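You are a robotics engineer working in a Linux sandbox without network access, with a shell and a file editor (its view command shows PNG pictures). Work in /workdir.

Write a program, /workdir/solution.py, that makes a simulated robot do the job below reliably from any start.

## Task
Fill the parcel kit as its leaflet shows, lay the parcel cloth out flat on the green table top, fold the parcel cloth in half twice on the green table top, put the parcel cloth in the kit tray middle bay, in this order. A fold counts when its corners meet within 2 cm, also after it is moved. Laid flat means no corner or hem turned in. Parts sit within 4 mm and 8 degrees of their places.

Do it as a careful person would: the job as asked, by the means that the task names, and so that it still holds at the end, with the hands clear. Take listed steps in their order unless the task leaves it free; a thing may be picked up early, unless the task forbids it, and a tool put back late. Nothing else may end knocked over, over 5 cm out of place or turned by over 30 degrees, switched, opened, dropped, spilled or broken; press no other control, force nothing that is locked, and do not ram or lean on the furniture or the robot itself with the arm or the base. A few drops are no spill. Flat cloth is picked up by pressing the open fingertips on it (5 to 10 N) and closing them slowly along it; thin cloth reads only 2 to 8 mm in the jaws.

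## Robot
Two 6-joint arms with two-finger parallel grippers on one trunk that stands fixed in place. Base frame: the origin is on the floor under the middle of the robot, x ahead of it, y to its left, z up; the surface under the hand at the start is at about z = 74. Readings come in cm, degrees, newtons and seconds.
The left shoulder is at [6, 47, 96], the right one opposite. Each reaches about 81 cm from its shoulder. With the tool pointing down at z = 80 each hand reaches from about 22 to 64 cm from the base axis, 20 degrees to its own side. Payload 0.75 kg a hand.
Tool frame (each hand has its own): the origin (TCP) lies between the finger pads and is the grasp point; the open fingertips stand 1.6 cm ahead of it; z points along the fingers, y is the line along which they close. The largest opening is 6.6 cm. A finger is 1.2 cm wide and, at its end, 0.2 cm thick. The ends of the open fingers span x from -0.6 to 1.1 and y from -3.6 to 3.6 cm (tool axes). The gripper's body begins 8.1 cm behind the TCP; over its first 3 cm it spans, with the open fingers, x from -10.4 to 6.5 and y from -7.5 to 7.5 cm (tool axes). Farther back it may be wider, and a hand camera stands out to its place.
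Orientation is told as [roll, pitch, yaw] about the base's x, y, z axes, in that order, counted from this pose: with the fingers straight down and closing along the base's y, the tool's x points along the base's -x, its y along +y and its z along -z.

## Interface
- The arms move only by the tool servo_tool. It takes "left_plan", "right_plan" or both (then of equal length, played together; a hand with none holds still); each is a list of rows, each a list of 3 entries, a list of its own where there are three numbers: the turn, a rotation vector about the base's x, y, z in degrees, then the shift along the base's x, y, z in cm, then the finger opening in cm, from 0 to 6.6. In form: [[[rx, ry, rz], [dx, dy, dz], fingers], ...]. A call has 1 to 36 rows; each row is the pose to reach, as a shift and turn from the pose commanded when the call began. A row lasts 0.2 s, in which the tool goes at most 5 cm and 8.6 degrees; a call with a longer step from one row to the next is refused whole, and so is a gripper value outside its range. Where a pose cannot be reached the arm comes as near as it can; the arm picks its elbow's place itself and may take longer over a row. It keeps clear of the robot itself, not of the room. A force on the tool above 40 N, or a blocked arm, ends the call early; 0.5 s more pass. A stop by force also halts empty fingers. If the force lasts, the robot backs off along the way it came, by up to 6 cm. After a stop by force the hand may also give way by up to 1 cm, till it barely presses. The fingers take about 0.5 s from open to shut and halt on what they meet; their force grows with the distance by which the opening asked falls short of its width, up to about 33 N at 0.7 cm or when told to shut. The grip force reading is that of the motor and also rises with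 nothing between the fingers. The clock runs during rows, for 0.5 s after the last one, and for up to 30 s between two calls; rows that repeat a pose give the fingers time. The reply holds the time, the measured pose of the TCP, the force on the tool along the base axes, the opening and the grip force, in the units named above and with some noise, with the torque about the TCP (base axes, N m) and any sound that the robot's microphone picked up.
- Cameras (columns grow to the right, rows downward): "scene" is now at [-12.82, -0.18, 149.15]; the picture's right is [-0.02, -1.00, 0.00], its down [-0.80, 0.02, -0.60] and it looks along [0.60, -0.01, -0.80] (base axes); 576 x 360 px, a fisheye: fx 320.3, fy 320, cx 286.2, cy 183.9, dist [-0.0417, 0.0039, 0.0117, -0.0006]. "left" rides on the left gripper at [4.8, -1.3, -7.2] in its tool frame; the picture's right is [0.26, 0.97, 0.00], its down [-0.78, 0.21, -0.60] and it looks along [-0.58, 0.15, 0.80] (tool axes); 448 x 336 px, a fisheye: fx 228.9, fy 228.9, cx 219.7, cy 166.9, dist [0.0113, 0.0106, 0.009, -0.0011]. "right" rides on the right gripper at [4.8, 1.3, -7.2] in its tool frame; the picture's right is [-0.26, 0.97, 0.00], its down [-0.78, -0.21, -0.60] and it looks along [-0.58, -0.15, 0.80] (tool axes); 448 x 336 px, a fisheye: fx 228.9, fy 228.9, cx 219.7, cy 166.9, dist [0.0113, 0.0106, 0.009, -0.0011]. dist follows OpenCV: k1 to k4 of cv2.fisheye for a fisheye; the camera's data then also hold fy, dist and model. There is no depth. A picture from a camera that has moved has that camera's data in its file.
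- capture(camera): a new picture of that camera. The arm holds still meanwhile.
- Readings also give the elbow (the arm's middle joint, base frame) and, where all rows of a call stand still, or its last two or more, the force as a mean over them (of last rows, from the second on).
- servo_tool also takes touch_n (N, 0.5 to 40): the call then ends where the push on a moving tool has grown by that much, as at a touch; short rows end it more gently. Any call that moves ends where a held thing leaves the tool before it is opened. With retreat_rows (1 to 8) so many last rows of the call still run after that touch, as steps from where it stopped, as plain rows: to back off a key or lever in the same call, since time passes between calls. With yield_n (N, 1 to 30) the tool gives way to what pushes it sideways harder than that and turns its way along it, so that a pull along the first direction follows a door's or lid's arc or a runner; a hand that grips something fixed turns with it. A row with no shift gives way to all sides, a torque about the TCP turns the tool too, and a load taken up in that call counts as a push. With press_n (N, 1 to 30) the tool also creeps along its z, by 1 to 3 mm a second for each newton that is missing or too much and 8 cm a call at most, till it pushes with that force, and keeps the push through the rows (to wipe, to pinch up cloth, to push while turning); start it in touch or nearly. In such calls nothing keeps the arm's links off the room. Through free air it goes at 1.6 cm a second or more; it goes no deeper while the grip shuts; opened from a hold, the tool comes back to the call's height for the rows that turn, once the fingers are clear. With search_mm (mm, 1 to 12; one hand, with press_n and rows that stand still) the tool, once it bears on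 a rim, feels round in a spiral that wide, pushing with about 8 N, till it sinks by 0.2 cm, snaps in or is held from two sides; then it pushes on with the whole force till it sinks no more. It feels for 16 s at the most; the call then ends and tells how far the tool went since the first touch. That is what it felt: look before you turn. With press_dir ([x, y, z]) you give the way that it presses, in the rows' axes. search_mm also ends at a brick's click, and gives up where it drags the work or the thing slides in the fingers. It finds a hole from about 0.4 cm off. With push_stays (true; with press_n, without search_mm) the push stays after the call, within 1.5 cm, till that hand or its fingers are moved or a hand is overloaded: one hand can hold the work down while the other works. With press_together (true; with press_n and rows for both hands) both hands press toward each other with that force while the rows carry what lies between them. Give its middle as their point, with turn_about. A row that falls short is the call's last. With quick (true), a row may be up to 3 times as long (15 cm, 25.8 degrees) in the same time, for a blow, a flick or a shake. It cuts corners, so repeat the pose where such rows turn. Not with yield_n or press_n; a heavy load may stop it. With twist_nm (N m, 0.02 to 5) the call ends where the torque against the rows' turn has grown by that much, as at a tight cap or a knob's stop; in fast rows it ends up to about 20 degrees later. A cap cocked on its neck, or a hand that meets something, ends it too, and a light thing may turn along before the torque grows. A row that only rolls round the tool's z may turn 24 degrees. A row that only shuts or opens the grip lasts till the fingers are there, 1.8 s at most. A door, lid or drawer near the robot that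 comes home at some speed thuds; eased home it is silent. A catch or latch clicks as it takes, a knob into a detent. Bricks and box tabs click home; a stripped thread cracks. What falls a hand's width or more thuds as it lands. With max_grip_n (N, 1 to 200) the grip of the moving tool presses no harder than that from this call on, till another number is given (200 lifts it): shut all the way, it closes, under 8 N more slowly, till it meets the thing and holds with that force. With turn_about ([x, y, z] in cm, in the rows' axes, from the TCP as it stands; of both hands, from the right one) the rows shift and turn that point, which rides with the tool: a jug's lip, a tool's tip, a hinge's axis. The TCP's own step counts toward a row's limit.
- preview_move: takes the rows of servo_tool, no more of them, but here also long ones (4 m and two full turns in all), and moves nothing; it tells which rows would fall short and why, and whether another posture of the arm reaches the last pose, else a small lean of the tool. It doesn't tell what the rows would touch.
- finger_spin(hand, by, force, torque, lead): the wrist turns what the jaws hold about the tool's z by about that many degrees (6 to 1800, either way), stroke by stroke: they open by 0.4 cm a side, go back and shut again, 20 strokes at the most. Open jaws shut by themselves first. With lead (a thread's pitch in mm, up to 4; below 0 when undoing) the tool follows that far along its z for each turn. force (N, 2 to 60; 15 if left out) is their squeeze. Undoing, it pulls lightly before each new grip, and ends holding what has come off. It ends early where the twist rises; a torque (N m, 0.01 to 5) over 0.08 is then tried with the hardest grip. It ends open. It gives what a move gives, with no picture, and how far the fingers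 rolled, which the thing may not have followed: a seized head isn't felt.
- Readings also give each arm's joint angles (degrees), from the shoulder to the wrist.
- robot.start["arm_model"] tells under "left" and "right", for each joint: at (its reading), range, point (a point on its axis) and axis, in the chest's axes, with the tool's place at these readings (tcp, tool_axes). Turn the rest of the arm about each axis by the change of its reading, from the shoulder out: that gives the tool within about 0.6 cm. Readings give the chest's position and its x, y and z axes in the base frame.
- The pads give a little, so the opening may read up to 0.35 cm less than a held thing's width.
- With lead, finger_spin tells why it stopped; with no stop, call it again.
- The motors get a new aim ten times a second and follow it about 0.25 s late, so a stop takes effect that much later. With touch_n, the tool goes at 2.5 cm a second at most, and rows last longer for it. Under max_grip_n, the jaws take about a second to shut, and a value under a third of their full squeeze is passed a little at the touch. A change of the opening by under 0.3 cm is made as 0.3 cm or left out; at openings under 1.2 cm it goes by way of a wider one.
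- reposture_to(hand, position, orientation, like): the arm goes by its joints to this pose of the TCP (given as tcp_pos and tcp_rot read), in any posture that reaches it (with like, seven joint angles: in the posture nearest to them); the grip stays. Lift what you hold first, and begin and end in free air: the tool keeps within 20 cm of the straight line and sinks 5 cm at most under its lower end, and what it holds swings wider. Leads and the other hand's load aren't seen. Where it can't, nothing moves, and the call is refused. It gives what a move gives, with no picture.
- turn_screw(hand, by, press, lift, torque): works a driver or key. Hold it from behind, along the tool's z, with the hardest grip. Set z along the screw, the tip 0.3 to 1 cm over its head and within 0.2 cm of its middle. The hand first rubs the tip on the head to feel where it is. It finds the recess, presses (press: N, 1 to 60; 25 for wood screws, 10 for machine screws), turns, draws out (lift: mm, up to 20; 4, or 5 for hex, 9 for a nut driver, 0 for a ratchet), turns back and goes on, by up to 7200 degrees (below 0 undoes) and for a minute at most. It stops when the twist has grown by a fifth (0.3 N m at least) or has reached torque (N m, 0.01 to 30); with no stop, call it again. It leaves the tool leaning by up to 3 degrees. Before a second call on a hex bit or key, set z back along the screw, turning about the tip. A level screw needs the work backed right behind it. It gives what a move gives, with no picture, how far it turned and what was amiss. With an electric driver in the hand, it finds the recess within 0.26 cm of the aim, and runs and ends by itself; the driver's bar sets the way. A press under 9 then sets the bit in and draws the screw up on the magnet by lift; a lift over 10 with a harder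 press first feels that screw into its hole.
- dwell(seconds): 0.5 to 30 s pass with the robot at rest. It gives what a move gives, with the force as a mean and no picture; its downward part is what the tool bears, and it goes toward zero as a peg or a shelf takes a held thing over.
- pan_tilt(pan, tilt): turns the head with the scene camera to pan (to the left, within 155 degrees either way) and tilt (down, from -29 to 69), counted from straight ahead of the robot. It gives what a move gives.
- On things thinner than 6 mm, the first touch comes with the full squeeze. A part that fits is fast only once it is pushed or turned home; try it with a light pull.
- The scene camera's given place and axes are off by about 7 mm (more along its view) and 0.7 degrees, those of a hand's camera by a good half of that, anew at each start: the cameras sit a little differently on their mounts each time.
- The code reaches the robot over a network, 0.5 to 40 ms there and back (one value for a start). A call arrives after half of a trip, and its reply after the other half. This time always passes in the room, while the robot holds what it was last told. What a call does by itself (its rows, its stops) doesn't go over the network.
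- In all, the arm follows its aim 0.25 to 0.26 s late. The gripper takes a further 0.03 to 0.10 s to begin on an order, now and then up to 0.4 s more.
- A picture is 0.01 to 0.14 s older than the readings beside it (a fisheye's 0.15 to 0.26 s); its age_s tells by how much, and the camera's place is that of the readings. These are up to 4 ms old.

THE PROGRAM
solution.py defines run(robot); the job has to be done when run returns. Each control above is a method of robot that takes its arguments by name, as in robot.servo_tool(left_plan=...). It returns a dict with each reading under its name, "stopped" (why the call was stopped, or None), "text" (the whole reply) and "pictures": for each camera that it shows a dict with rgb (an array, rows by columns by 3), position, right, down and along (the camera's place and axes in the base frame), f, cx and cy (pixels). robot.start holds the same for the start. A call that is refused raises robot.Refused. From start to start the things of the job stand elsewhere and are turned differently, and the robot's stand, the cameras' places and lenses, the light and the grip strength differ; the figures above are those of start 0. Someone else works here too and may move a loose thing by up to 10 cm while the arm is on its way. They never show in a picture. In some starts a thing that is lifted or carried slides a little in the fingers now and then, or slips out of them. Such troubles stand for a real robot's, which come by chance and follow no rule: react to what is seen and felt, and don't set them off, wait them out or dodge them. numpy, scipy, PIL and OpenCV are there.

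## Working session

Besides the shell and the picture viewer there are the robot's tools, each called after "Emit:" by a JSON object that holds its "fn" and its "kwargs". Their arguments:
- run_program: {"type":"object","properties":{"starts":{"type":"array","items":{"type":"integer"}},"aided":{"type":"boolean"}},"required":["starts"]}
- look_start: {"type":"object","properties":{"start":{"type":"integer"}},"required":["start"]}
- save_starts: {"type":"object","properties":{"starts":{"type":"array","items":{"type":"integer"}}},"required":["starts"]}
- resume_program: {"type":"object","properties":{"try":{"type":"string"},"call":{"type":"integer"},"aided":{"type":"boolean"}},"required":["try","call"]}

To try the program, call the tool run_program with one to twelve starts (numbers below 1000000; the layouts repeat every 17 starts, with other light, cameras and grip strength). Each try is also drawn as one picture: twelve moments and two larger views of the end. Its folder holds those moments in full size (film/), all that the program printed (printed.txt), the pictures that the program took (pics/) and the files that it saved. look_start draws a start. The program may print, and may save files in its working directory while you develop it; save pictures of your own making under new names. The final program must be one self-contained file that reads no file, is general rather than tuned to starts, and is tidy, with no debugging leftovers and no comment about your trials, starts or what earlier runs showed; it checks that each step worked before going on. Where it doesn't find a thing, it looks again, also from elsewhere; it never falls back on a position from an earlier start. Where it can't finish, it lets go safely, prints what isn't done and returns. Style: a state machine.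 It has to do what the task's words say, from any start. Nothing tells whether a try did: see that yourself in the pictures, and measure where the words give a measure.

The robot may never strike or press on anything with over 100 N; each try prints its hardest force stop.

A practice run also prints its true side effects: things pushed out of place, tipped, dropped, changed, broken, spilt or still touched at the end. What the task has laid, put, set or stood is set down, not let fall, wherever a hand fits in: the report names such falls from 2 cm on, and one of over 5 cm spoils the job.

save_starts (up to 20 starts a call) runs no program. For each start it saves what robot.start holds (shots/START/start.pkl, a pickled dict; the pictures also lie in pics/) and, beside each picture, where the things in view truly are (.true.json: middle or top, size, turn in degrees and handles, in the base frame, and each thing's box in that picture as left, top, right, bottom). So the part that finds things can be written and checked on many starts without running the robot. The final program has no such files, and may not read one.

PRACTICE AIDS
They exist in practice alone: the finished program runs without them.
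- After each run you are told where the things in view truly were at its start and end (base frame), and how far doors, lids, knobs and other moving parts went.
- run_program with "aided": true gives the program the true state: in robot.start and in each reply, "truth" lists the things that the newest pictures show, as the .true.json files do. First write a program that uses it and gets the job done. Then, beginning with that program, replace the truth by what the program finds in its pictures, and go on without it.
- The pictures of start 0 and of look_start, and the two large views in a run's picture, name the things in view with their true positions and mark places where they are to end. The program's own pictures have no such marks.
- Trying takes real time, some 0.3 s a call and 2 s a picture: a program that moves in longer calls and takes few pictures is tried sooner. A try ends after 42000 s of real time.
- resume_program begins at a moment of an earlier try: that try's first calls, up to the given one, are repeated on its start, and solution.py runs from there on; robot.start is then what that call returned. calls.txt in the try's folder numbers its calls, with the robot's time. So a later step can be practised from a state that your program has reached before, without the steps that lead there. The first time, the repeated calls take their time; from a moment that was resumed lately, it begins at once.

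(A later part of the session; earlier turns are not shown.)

```bash
cd /workdir; wc -l src/*.py; cat src/g_cloth.py
```

```text
## 29 Dec 01:45: 016 fold: hem between hands rolled back, leading finger in a loop dragged cloth. Building own offline cloth sim (dev/jit.py, dev/sim.py) to screen strategies.
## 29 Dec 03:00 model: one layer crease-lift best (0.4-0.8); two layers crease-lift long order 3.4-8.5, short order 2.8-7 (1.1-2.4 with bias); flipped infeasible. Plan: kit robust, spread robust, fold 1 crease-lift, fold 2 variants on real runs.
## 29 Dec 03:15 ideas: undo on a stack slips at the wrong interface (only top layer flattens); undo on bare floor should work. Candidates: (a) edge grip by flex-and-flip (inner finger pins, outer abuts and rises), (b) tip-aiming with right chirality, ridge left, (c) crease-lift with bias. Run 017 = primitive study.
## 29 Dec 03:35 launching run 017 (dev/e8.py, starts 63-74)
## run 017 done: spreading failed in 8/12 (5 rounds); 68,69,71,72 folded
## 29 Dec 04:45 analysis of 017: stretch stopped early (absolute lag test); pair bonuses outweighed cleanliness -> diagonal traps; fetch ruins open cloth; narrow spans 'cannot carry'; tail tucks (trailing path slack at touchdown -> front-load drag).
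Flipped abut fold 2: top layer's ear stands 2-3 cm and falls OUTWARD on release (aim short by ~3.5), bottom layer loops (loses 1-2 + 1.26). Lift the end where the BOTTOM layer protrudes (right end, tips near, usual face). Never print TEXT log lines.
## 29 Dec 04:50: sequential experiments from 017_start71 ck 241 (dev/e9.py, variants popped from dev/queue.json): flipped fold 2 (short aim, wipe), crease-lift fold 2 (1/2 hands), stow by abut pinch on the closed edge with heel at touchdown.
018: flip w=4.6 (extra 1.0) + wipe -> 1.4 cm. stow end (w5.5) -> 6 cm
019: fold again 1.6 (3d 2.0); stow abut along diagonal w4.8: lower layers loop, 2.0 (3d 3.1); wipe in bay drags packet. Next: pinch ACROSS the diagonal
020: fold 1.6 (3d 1.7) w/ wipe 5.0; stow ACROSS diagonal (d3.8, w6.4): 3 layers stay within 1.3, bottom layer slipped out of the jaws while hanging.
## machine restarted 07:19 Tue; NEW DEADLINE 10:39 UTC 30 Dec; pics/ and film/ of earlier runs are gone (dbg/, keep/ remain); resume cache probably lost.
## 29 Dec 08:00 final-form cloth written (smooth, fold_over, stow across). Run 021 = dev/e10.py aided, starts 75-86, real kit, stow variants across/vee/abut (2 table trials first)
## 021 result: kit 11/11; cloth 0/11 (many rounds; stow trials destroyed packets)
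## 021 start 79: dropped bottle (lying) was tracked as standing 5x -> track must compare postures; dev give_up loop bug
## 29 Dec 10:00 analysis 021: fold 1 top layer short by 1.2 (jaws 0.9) or 2.6 (jaws 0.2): mesh ~1.45, bias wrong way (move pinch +1.15 far). Stow shears stack (top protrudes 2.5) -> idea: push corner stack into the bay's corner (funnel). Creases are plastic.
Heap: true c0 always exposed (one side only 2.5-5 cm visible), false ear 5.5 cm beyond it. Clean c0+c3 => flat in 1 round. Mis-pinches leave plastic folds that persist.
   327 src/a_base.py
   565 src/b_vision.py
    58 src/c_calib.py
   315 src/d_rig.py
   275 src/e_find.py
   132 src/e_outline.py
   558 src/f_kit.py
   293 src/g_cloth.py
   489 src/h_cloth.py
   161 src/z_job.py
  3173 total
# ---------------------------------------------------------------- handling cloth

LEANS = np.array([np.zeros(3)] + [angle * axis for angle in (12, 24, 36, 48) for axis in ring(12)])
LEANED = np.array([rot(lean) for lean in LEANS])


def trailing(end, away, length, drag, slack=0.0):
    """Stops that lay hanging cloth down so that it trails from just short of end in the direction away.

    It hangs taut all the way, so its tail is dragged a little; any slack is piled up halfway along.
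    """
    laid, dragged, piled = np.array([[-0.12, 0.04, 0.16, 0.33, 0.55, 0.78, 0.92], [0, 0.25, 0.6, 0.7, 0.8, 0.9, 0.97],
                                     [1, 1, 1, 1, 0, 0, 0]])[..., None]
    length -= slack
    return (end + (length * (1 - laid.clip(0)) ** 1.7 + drag * (1 - dragged)) * away
            + (length * (1 - laid) + slack * piled + 0.7) * Z)


def upright_yaw(T):
    return heading(swing(T[:3, 2], -Z) @ T[:3, 1]) - 90


def contact(T):
    """The point of the shut fingertips that bears on the table at this pose, in the tool's axes."""
    return PAD - 0.85 * np.clip(T[..., 2, :1] / 0.2, -1, 1) * X


class Grab:
    """A pinch: the open fingertips stand about a point, and the hand moves on by its draw while they shut.

    They close along a heading, give or take the slack; the heel raises the finger on the heading's side.
    The cloth is then carried through the stops (places for the fingertips, with the hand's spins about
    the vertical) to the landing, a pinch that is undone.
    """

    def __init__(self, point, closing, opening, draw=np.zeros(3), slack=0, heel=0.0):
        self.point, self.closing, self.opening, self.draw, self.slack = point, closing, opening, draw, slack
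        self.heel = rot(heel * turn(2, closing - 90)[:, 0])
        self.stops, self.spins, self.leans, self.landing = (), (), np.zeros(3), None

    @property
    def shut(self):
        return self.point + self.draw

    def attitudes(self, yaw):
        """The orientations of the tool that serve at this yaw, and their costs."""
        pitches = np.arange(-48, 49, 4)
        return self.heel @ tool(yaw, pitches), (pitches / 28) ** 2

    def widen(self, by):
        """Opens it wider, on the side to which the hand draws; tells how far that moves the shut fingers."""
        by = min(by, OPEN - self.opening)
        shift = by / 2 * unit(self.draw)
        self.point, self.draw, self.opening = self.point + shift, self.draw + shift, self.opening + by
        return 2 * shift


class Ear:
    """A corner whose edges run along and across, with a line that leads into the cloth from so far inside them."""

    def __init__(self, tip, along, across, angle, margins):
        self.tip, self.along, self.across = tip, along, across
        self.start = tip + np.dot(margins, (along, across))
        self.way = turn(2, angle)[:2, 0] @ (along, across)

    def at(self, depth):
        return self.start + depth * self.way

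    def pinch(self, opening, heel=0.0):
        """Gathers the ear towards the inner finger, which stands still."""
        return Grab(self.at(opening / 2), heading(self.way), opening, opening / 2 * self.way, heel=heel)


class Hands:
    """Pinches cloth with one hand or both, carries it and lays it down."""

    def __init__(self, rig, cloth):
        self.rig, self.cloth = rig, cloth

    @property
    def holding(self):
        return [arm for arm in self.rig.arms if arm.grip == 0 and not arm.load and arm.width > 0.07]

    # ------------------------------------------------------------ planning

    def stances(self, arm, point, yaw, lean=np.zeros(3)):
        """Poses and costs for holding the fingertips at a point, if possible with this lean."""
        R = LEANED @ rot(lean) @ tool(yaw)
        poses = pose(point - R @ PAD, R)
        return poses, (norm(LEANS) / 30) ** 2 + self.rig.effort(arm, poses, poses, 1.5, [self.cloth])

    def footings(self, arm, grab, yaw):
        """For each yaw about this one: that yaw, and poses and costs for the shut fingers."""
        for off in range(-grab.slack, grab.slack + 1, 15):
            R, costs = grab.attitudes(yaw + off)
            poses = pose(grab.point, R) @ pose(-contact(R))
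            poses[:, 2, 3] += grab.point[2] - lowest_tip(poses, grab.opening)
            efforts = self.rig.effort(arm, poses, shifted(poses, 5 * Z), grab.opening, [self.cloth])
            if grab.draw.any():
                poses = shifted(poses, grab.draw)
                efforts = np.maximum(efforts, self.rig.effort(arm, poses, poses, 1.5, [self.cloth]))
            yield yaw + off, poses, costs + (off / 25) ** 2 + efforts

    def pinches(self, arm, grab):
        return [entry for flip in (-90, 90) for entry in self.footings(arm, grab, grab.closing + flip)
                if np.isfinite(entry[2]).any()]

    def landings(self, arm, grab, yaw):
        """Poses and costs for undoing this pinch, for a hand that comes with about this yaw."""
        _, poses, costs = zip(*self.footings(arm, grab, yaw + wrap(grab.closing + 90 - yaw, 180)))
        return np.concatenate(poses), np.concatenate(costs)

    def ease(self, arm, grab):
        return min((costs.min() for _, _, costs in self.pinches(arm, grab)), default=np.inf)

    def courses(self, arm, grab):
        """For each yaw at which the hand can pinch: the poses and costs at the pinch, each stop and the landing."""
        for yaw, poses, costs in self.pinches(arm, grab):
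            last = [self.landings(arm, grab.landing, yaw + grab.spins[-1])] if grab.landing else []
            course = [(poses, costs)]
            for stop, spin, lean in zip(grab.stops, grab.spins, np.broadcast_to(grab.leans, (len(grab.stops), 3))):
                if all(np.isfinite(costs).any() for _, costs in course + last):
                    course.append(self.stances(arm, stop, yaw + spin, lean))
            if all(np.isfinite(costs).any() for _, costs in course + last):
                yield course + last

    def together(self, choices, before):
        """The cheapest cost and poses, one of each hand's choices, that keep the hands apart."""
        ranked = []
        for arm, (poses, costs) in choices.items():
            if before:
                jumps = np.abs(arm.ik(poses)[0] - arm.ik(before[arm])[0]).max(1)
                costs = np.where(jumps < 150, costs + norm(poses[:, :3, 2] - before[arm][:3, 2]), np.inf)
            best = np.argsort(costs)[:min(28, np.isfinite(costs).sum())]
            centres, radii = arm.balls(poses[best], 2.5)
            ranked.append([(costs[k], poses[k], (own, radii)) for k, own in zip(best, centres)])
        for entries in sorted(itertools.product(*ranked), key=lambda entries: sum(e[0] for e in entries)):
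            if len(entries) == 1 or apart(entries[0][2], entries[1][2]) > 2.0:
                return sum(e[0] for e in entries), {arm: e[1] for arm, e in zip(choices, entries)}
        return np.inf, None

    def plan(self, grabs):
        """The cost, and the hands' poses at the pinch, each stop and the landing."""
        def least(courses):
            return sum(costs.min() * (0.2 if k else 1) for course in courses for k, (_, costs) in enumerate(course))

        best = (np.inf, None)
        options = itertools.product(*(list(self.courses(arm, grab)) for arm, grab in grabs.items()))
        for courses in sorted(options, key=least)[:25]:
            total, plan = 0, []
            for choices in zip(*courses):
                if max(total, least(courses)) < best[0]:
                    cost, poses = self.together(dict(zip(grabs, choices)), plan and plan[-1])
                    total += cost * (0.2 if plan else 1)
                    plan.append(poses)
            if len(plan) == len(courses[0]) and total < best[0]:
                best = (total, plan)
        return best

    def onward(self, stops, landings=None):
        """The poses that take the hands on through these stops, and to their landings; None if there are none."""
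        yaws = {arm: upright_yaw(arm.tcp) for arm in stops}
        steps = [{arm: self.stances(arm, point, yaws[arm]) for arm, point in zip(stops, points)}
                 for points in zip(*stops.values())]
        if landings:
            steps.append({arm: self.landings(arm, grab, yaws[arm]) for arm, grab in landings.items()})
        plan = [{arm: arm.tcp for arm in stops}]
        for choices in steps:
            plan.append(self.together(choices, plan[-1])[1])
            if not plan[-1]:
                return None
        return plan[1:]

    # ------------------------------------------------------------ moving

    def staging(self, arm, T, away):
        """A pose in free air, farther from the other hand, from which the tool glides to T."""
        poses = np.array([shifted(T, 1.5 * away + back * unit(arm.shoulder - pos(T)) + up * Z)
                          for back, up in ((5, 3), (5, 8), (2.5, 8), (0, 8))] + [T])
        ways = np.array([shifted(T, share * (pos(poses) - pos(T))) for share in (1, 0.7, 0.4)])
        gaps = self.rig.clearance(arm, ways.reshape(-1, 4, 4), alone=True).reshape(3, -1) + [[0], [0.5], [1]]
        return poses[np.where(arm.ik(poses)[1] > 0, np.minimum(gaps.min(0), 2.0), -np.inf).argmax()]

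    def hover(self, poses, openings):
        """Brings the hands over these poses, and parks a hand that has none."""
        for arm, opening in openings.items():
            arm.grip = opening
        above = {arm: shifted(T, 5 * Z) for arm, T in poses.items()}
        goals = {arm: arm.park for arm in self.rig.arms if norm(pos(arm.tcp) - pos(arm.park)) > 3} | above
        crowded = len(above) == 2 and apart(*(arm.balls(T, OPEN) for arm, T in above.items())) < 7
        if crowded:
            middle = np.mean([pos(T) for T in above.values()], 0)
            goals = {arm: self.staging(arm, T, unit(pos(T) - middle)) for arm, T in above.items()}
        self.rig.go_all(goals)
        if crowded:
            self.rig.glide({arm: [T] for arm, T in above.items()})

    def press(self, poses, force):
        """Presses the fingertips down at these poses; gives the poses at which they bear."""
        def push(poses):
            self.rig.must({arm: np.array([arm.pressing(arm.ik(T)[0], share * force) for share in (0, 0.4, 0.8, 1)])
                           for arm, T in poses.items()}, free=False, cloth="pressed")

        self.rig.glide({arm: [shifted(T, 0.3 * Z)] for arm, T in poses.items()}, 0.6, free=False, cloth="held")
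        push(poses)
        gaps = {arm: arm.tcp[2, 3] - T[2, 3] for arm, T in poses.items()}
        others = {arm: shifted(poses[arm], (gap - 0.1 * (gap > 0)) * Z) for arm, gap in gaps.items() if abs(gap - 0.05) > 0.25}
        if others:
            push(others)
        log('pressed', [(pos(a.tcp) - pos(T), a.force, a.tcp[2, 1] * 57, a.tcp[2, 0] * 57) for a, T in poses.items()])  # DBG
        return poses | others

    def stroke(self, poses, moves, openings, force):
        """Presses the fingertips down and draws them along, while they slowly go to these openings."""
        poses = self.press(poses, force)
        rows = int(max(abs(openings[arm] - arm.width) for arm in poses) / 0.35) + 1
        shares = np.linspace(0, 1, rows + 1)[1:, None]
        paths = {arm: np.array([arm.pressing(q, force) for q in arm.ik(shifted(T, shares * moves[arm]))[0]])
                 for arm, T in poses.items()}
        self.rig.must(paths, free=False, openings=openings, cloth="pressed", max_grip_n=200)
        log('stroked', [(pos(a.tcp) - pos(T) - moves[a], a.force, a.width) for a, T in poses.items()])  # DBG

    def lift(self, arms, height):
        """Raises the fingertips to this height, whether or not the pleats stay in them."""
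        self.rig.glide({arm: [shifted(arm.tcp, (TABLE + height - lowest_tip(arm.tcp)) * Z)] for arm in arms},
                       0.9, free=False, cloth="held")

    def take(self, grabs, poses, least, force=9):
        """Pinches until each hand holds cloth of at least its given thickness."""
        for attempt in range(4):
            starts = {arm: shifted(T, -grabs[arm].draw) for arm, T in poses.items()}
            self.rig.glide({arm: [shifted(T, Z)] for arm, T in starts.items()})
            self.stroke(starts, {arm: grabs[arm].draw for arm in poses}, dict.fromkeys(poses, 0), force + attempt)
            self.lift(poses, 2.0)
            log('lifted', attempt, [(a.name, grabs[a].opening, a.width) for a in poses]); dbg.shots(self, 'pinched')  # DBG
            poses = {arm: T for arm, T in poses.items() if arm.width < (least[arm] if attempt < 2 else 0.07)}
            if not poses:
                return
            if any(grabs[arm].draw.any() for arm in poses):
                self.undo(grabs, poses)
            poses = {arm: shifted(T, grabs[arm].widen(0.5)) for arm, T in poses.items()}
            self.rig.fingers({arm: grabs[arm].opening for arm in poses})
        raise Retry("a pinch caught no cloth")

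    def carry(self, plan, step=2.0, free=False):
        if not plan:
            raise Retry("the hands cannot carry the cloth that way")
        self.rig.glide({arm: [poses[arm] for poses in plan] for arm in plan[0]}, step, free=free, cloth="held")
        if len(self.holding) < len(plan[0]):
            raise Retry("the cloth has left the fingers")

    def stretch(self, poses):
        """Draws the hands apart along y until the cloth holds them back; tells how far apart they are then."""
        (left, right), lags = self.rig.arms, []
        for _ in range(22):
            poses = {left: shifted(poses[left], 0.8 * Y), right: shifted(poses[right], -0.8 * Y)}
            self.carry([poses], 1.0)
            span = norm(apply(left.tcp, PAD) - apply(right.tcp, PAD))
            lags.append((poses[left] - poses[right] - left.tcp + right.tcp)[1, 3])
            if lags[-1] > min(lags) + 0.8 or span > 41:
                break
        log('stretch', span, lags)  # DBG
        return span

    def undo(self, grabs, poses):
        """Opens the fingers while they press, which smooths the cloth between them."""
        self.stroke(poses, {arm: -grabs[arm].draw for arm in poses}, {arm: grabs[arm].opening for arm in poses}, 6)
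        self.lift(poses, 1.8)

    def lay(self, grabs, plan):
        """Carries the cloth along the plan, undoes the pinches at its end, and draws the hands back."""
        self.carry(plan and plan[:-1] + [{arm: shifted(T, up * Z) for arm, T in plan[-1].items()} for up in (2.4, 0.9)], 1.7)
        dbg.shots(self, 'landing')  # DBG
        self.undo(grabs, plan[-1])
        self.rig.glide({arm: [shifted(arm.tcp, 7 * Z)] for arm in grabs})

    def loosen(self, arms, opening, move, way_out):
        """Opens the fingers a little while the hands make a small move, and draws them out of the cloth."""
        self.rig.glide({arm: [shifted(arm.tcp, move)] for arm in arms}, norm(move) / 4, free=False, cloth="held",
                       openings=dict.fromkeys(arms, opening))
        self.rig.glide({arm: [shifted(arm.tcp, way_out), shifted(arm.tcp, way_out + 6 * Z)] for arm in arms},
                       1.5, free=False, cloth="held")

    def wipe(self, grabs, poses):
        """Smooths ears outward: of each hand, the inner finger pins the cloth while the other sweeps over it."""
        self.rig.glide({arm: [shifted(T, 3.5 * Z)] for arm, T in poses.items()}, 1.5, openings=dict.fromkeys(poses, 0.9))
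        self.stroke(poses, {arm: -0.86 * grabs[arm].draw for arm in poses}, dict.fromkeys(poses, OPEN), 5)
        self.lift(poses, 8)

    def release(self, arms):
        self.rig.fingers({arm: 4.0 for arm in arms}, step=1.5)
        self.rig.glide({arm: [shifted(arm.tcp, 2 * Z), shifted(arm.tcp, 9 * Z)] for arm in arms}, 1.8)
```

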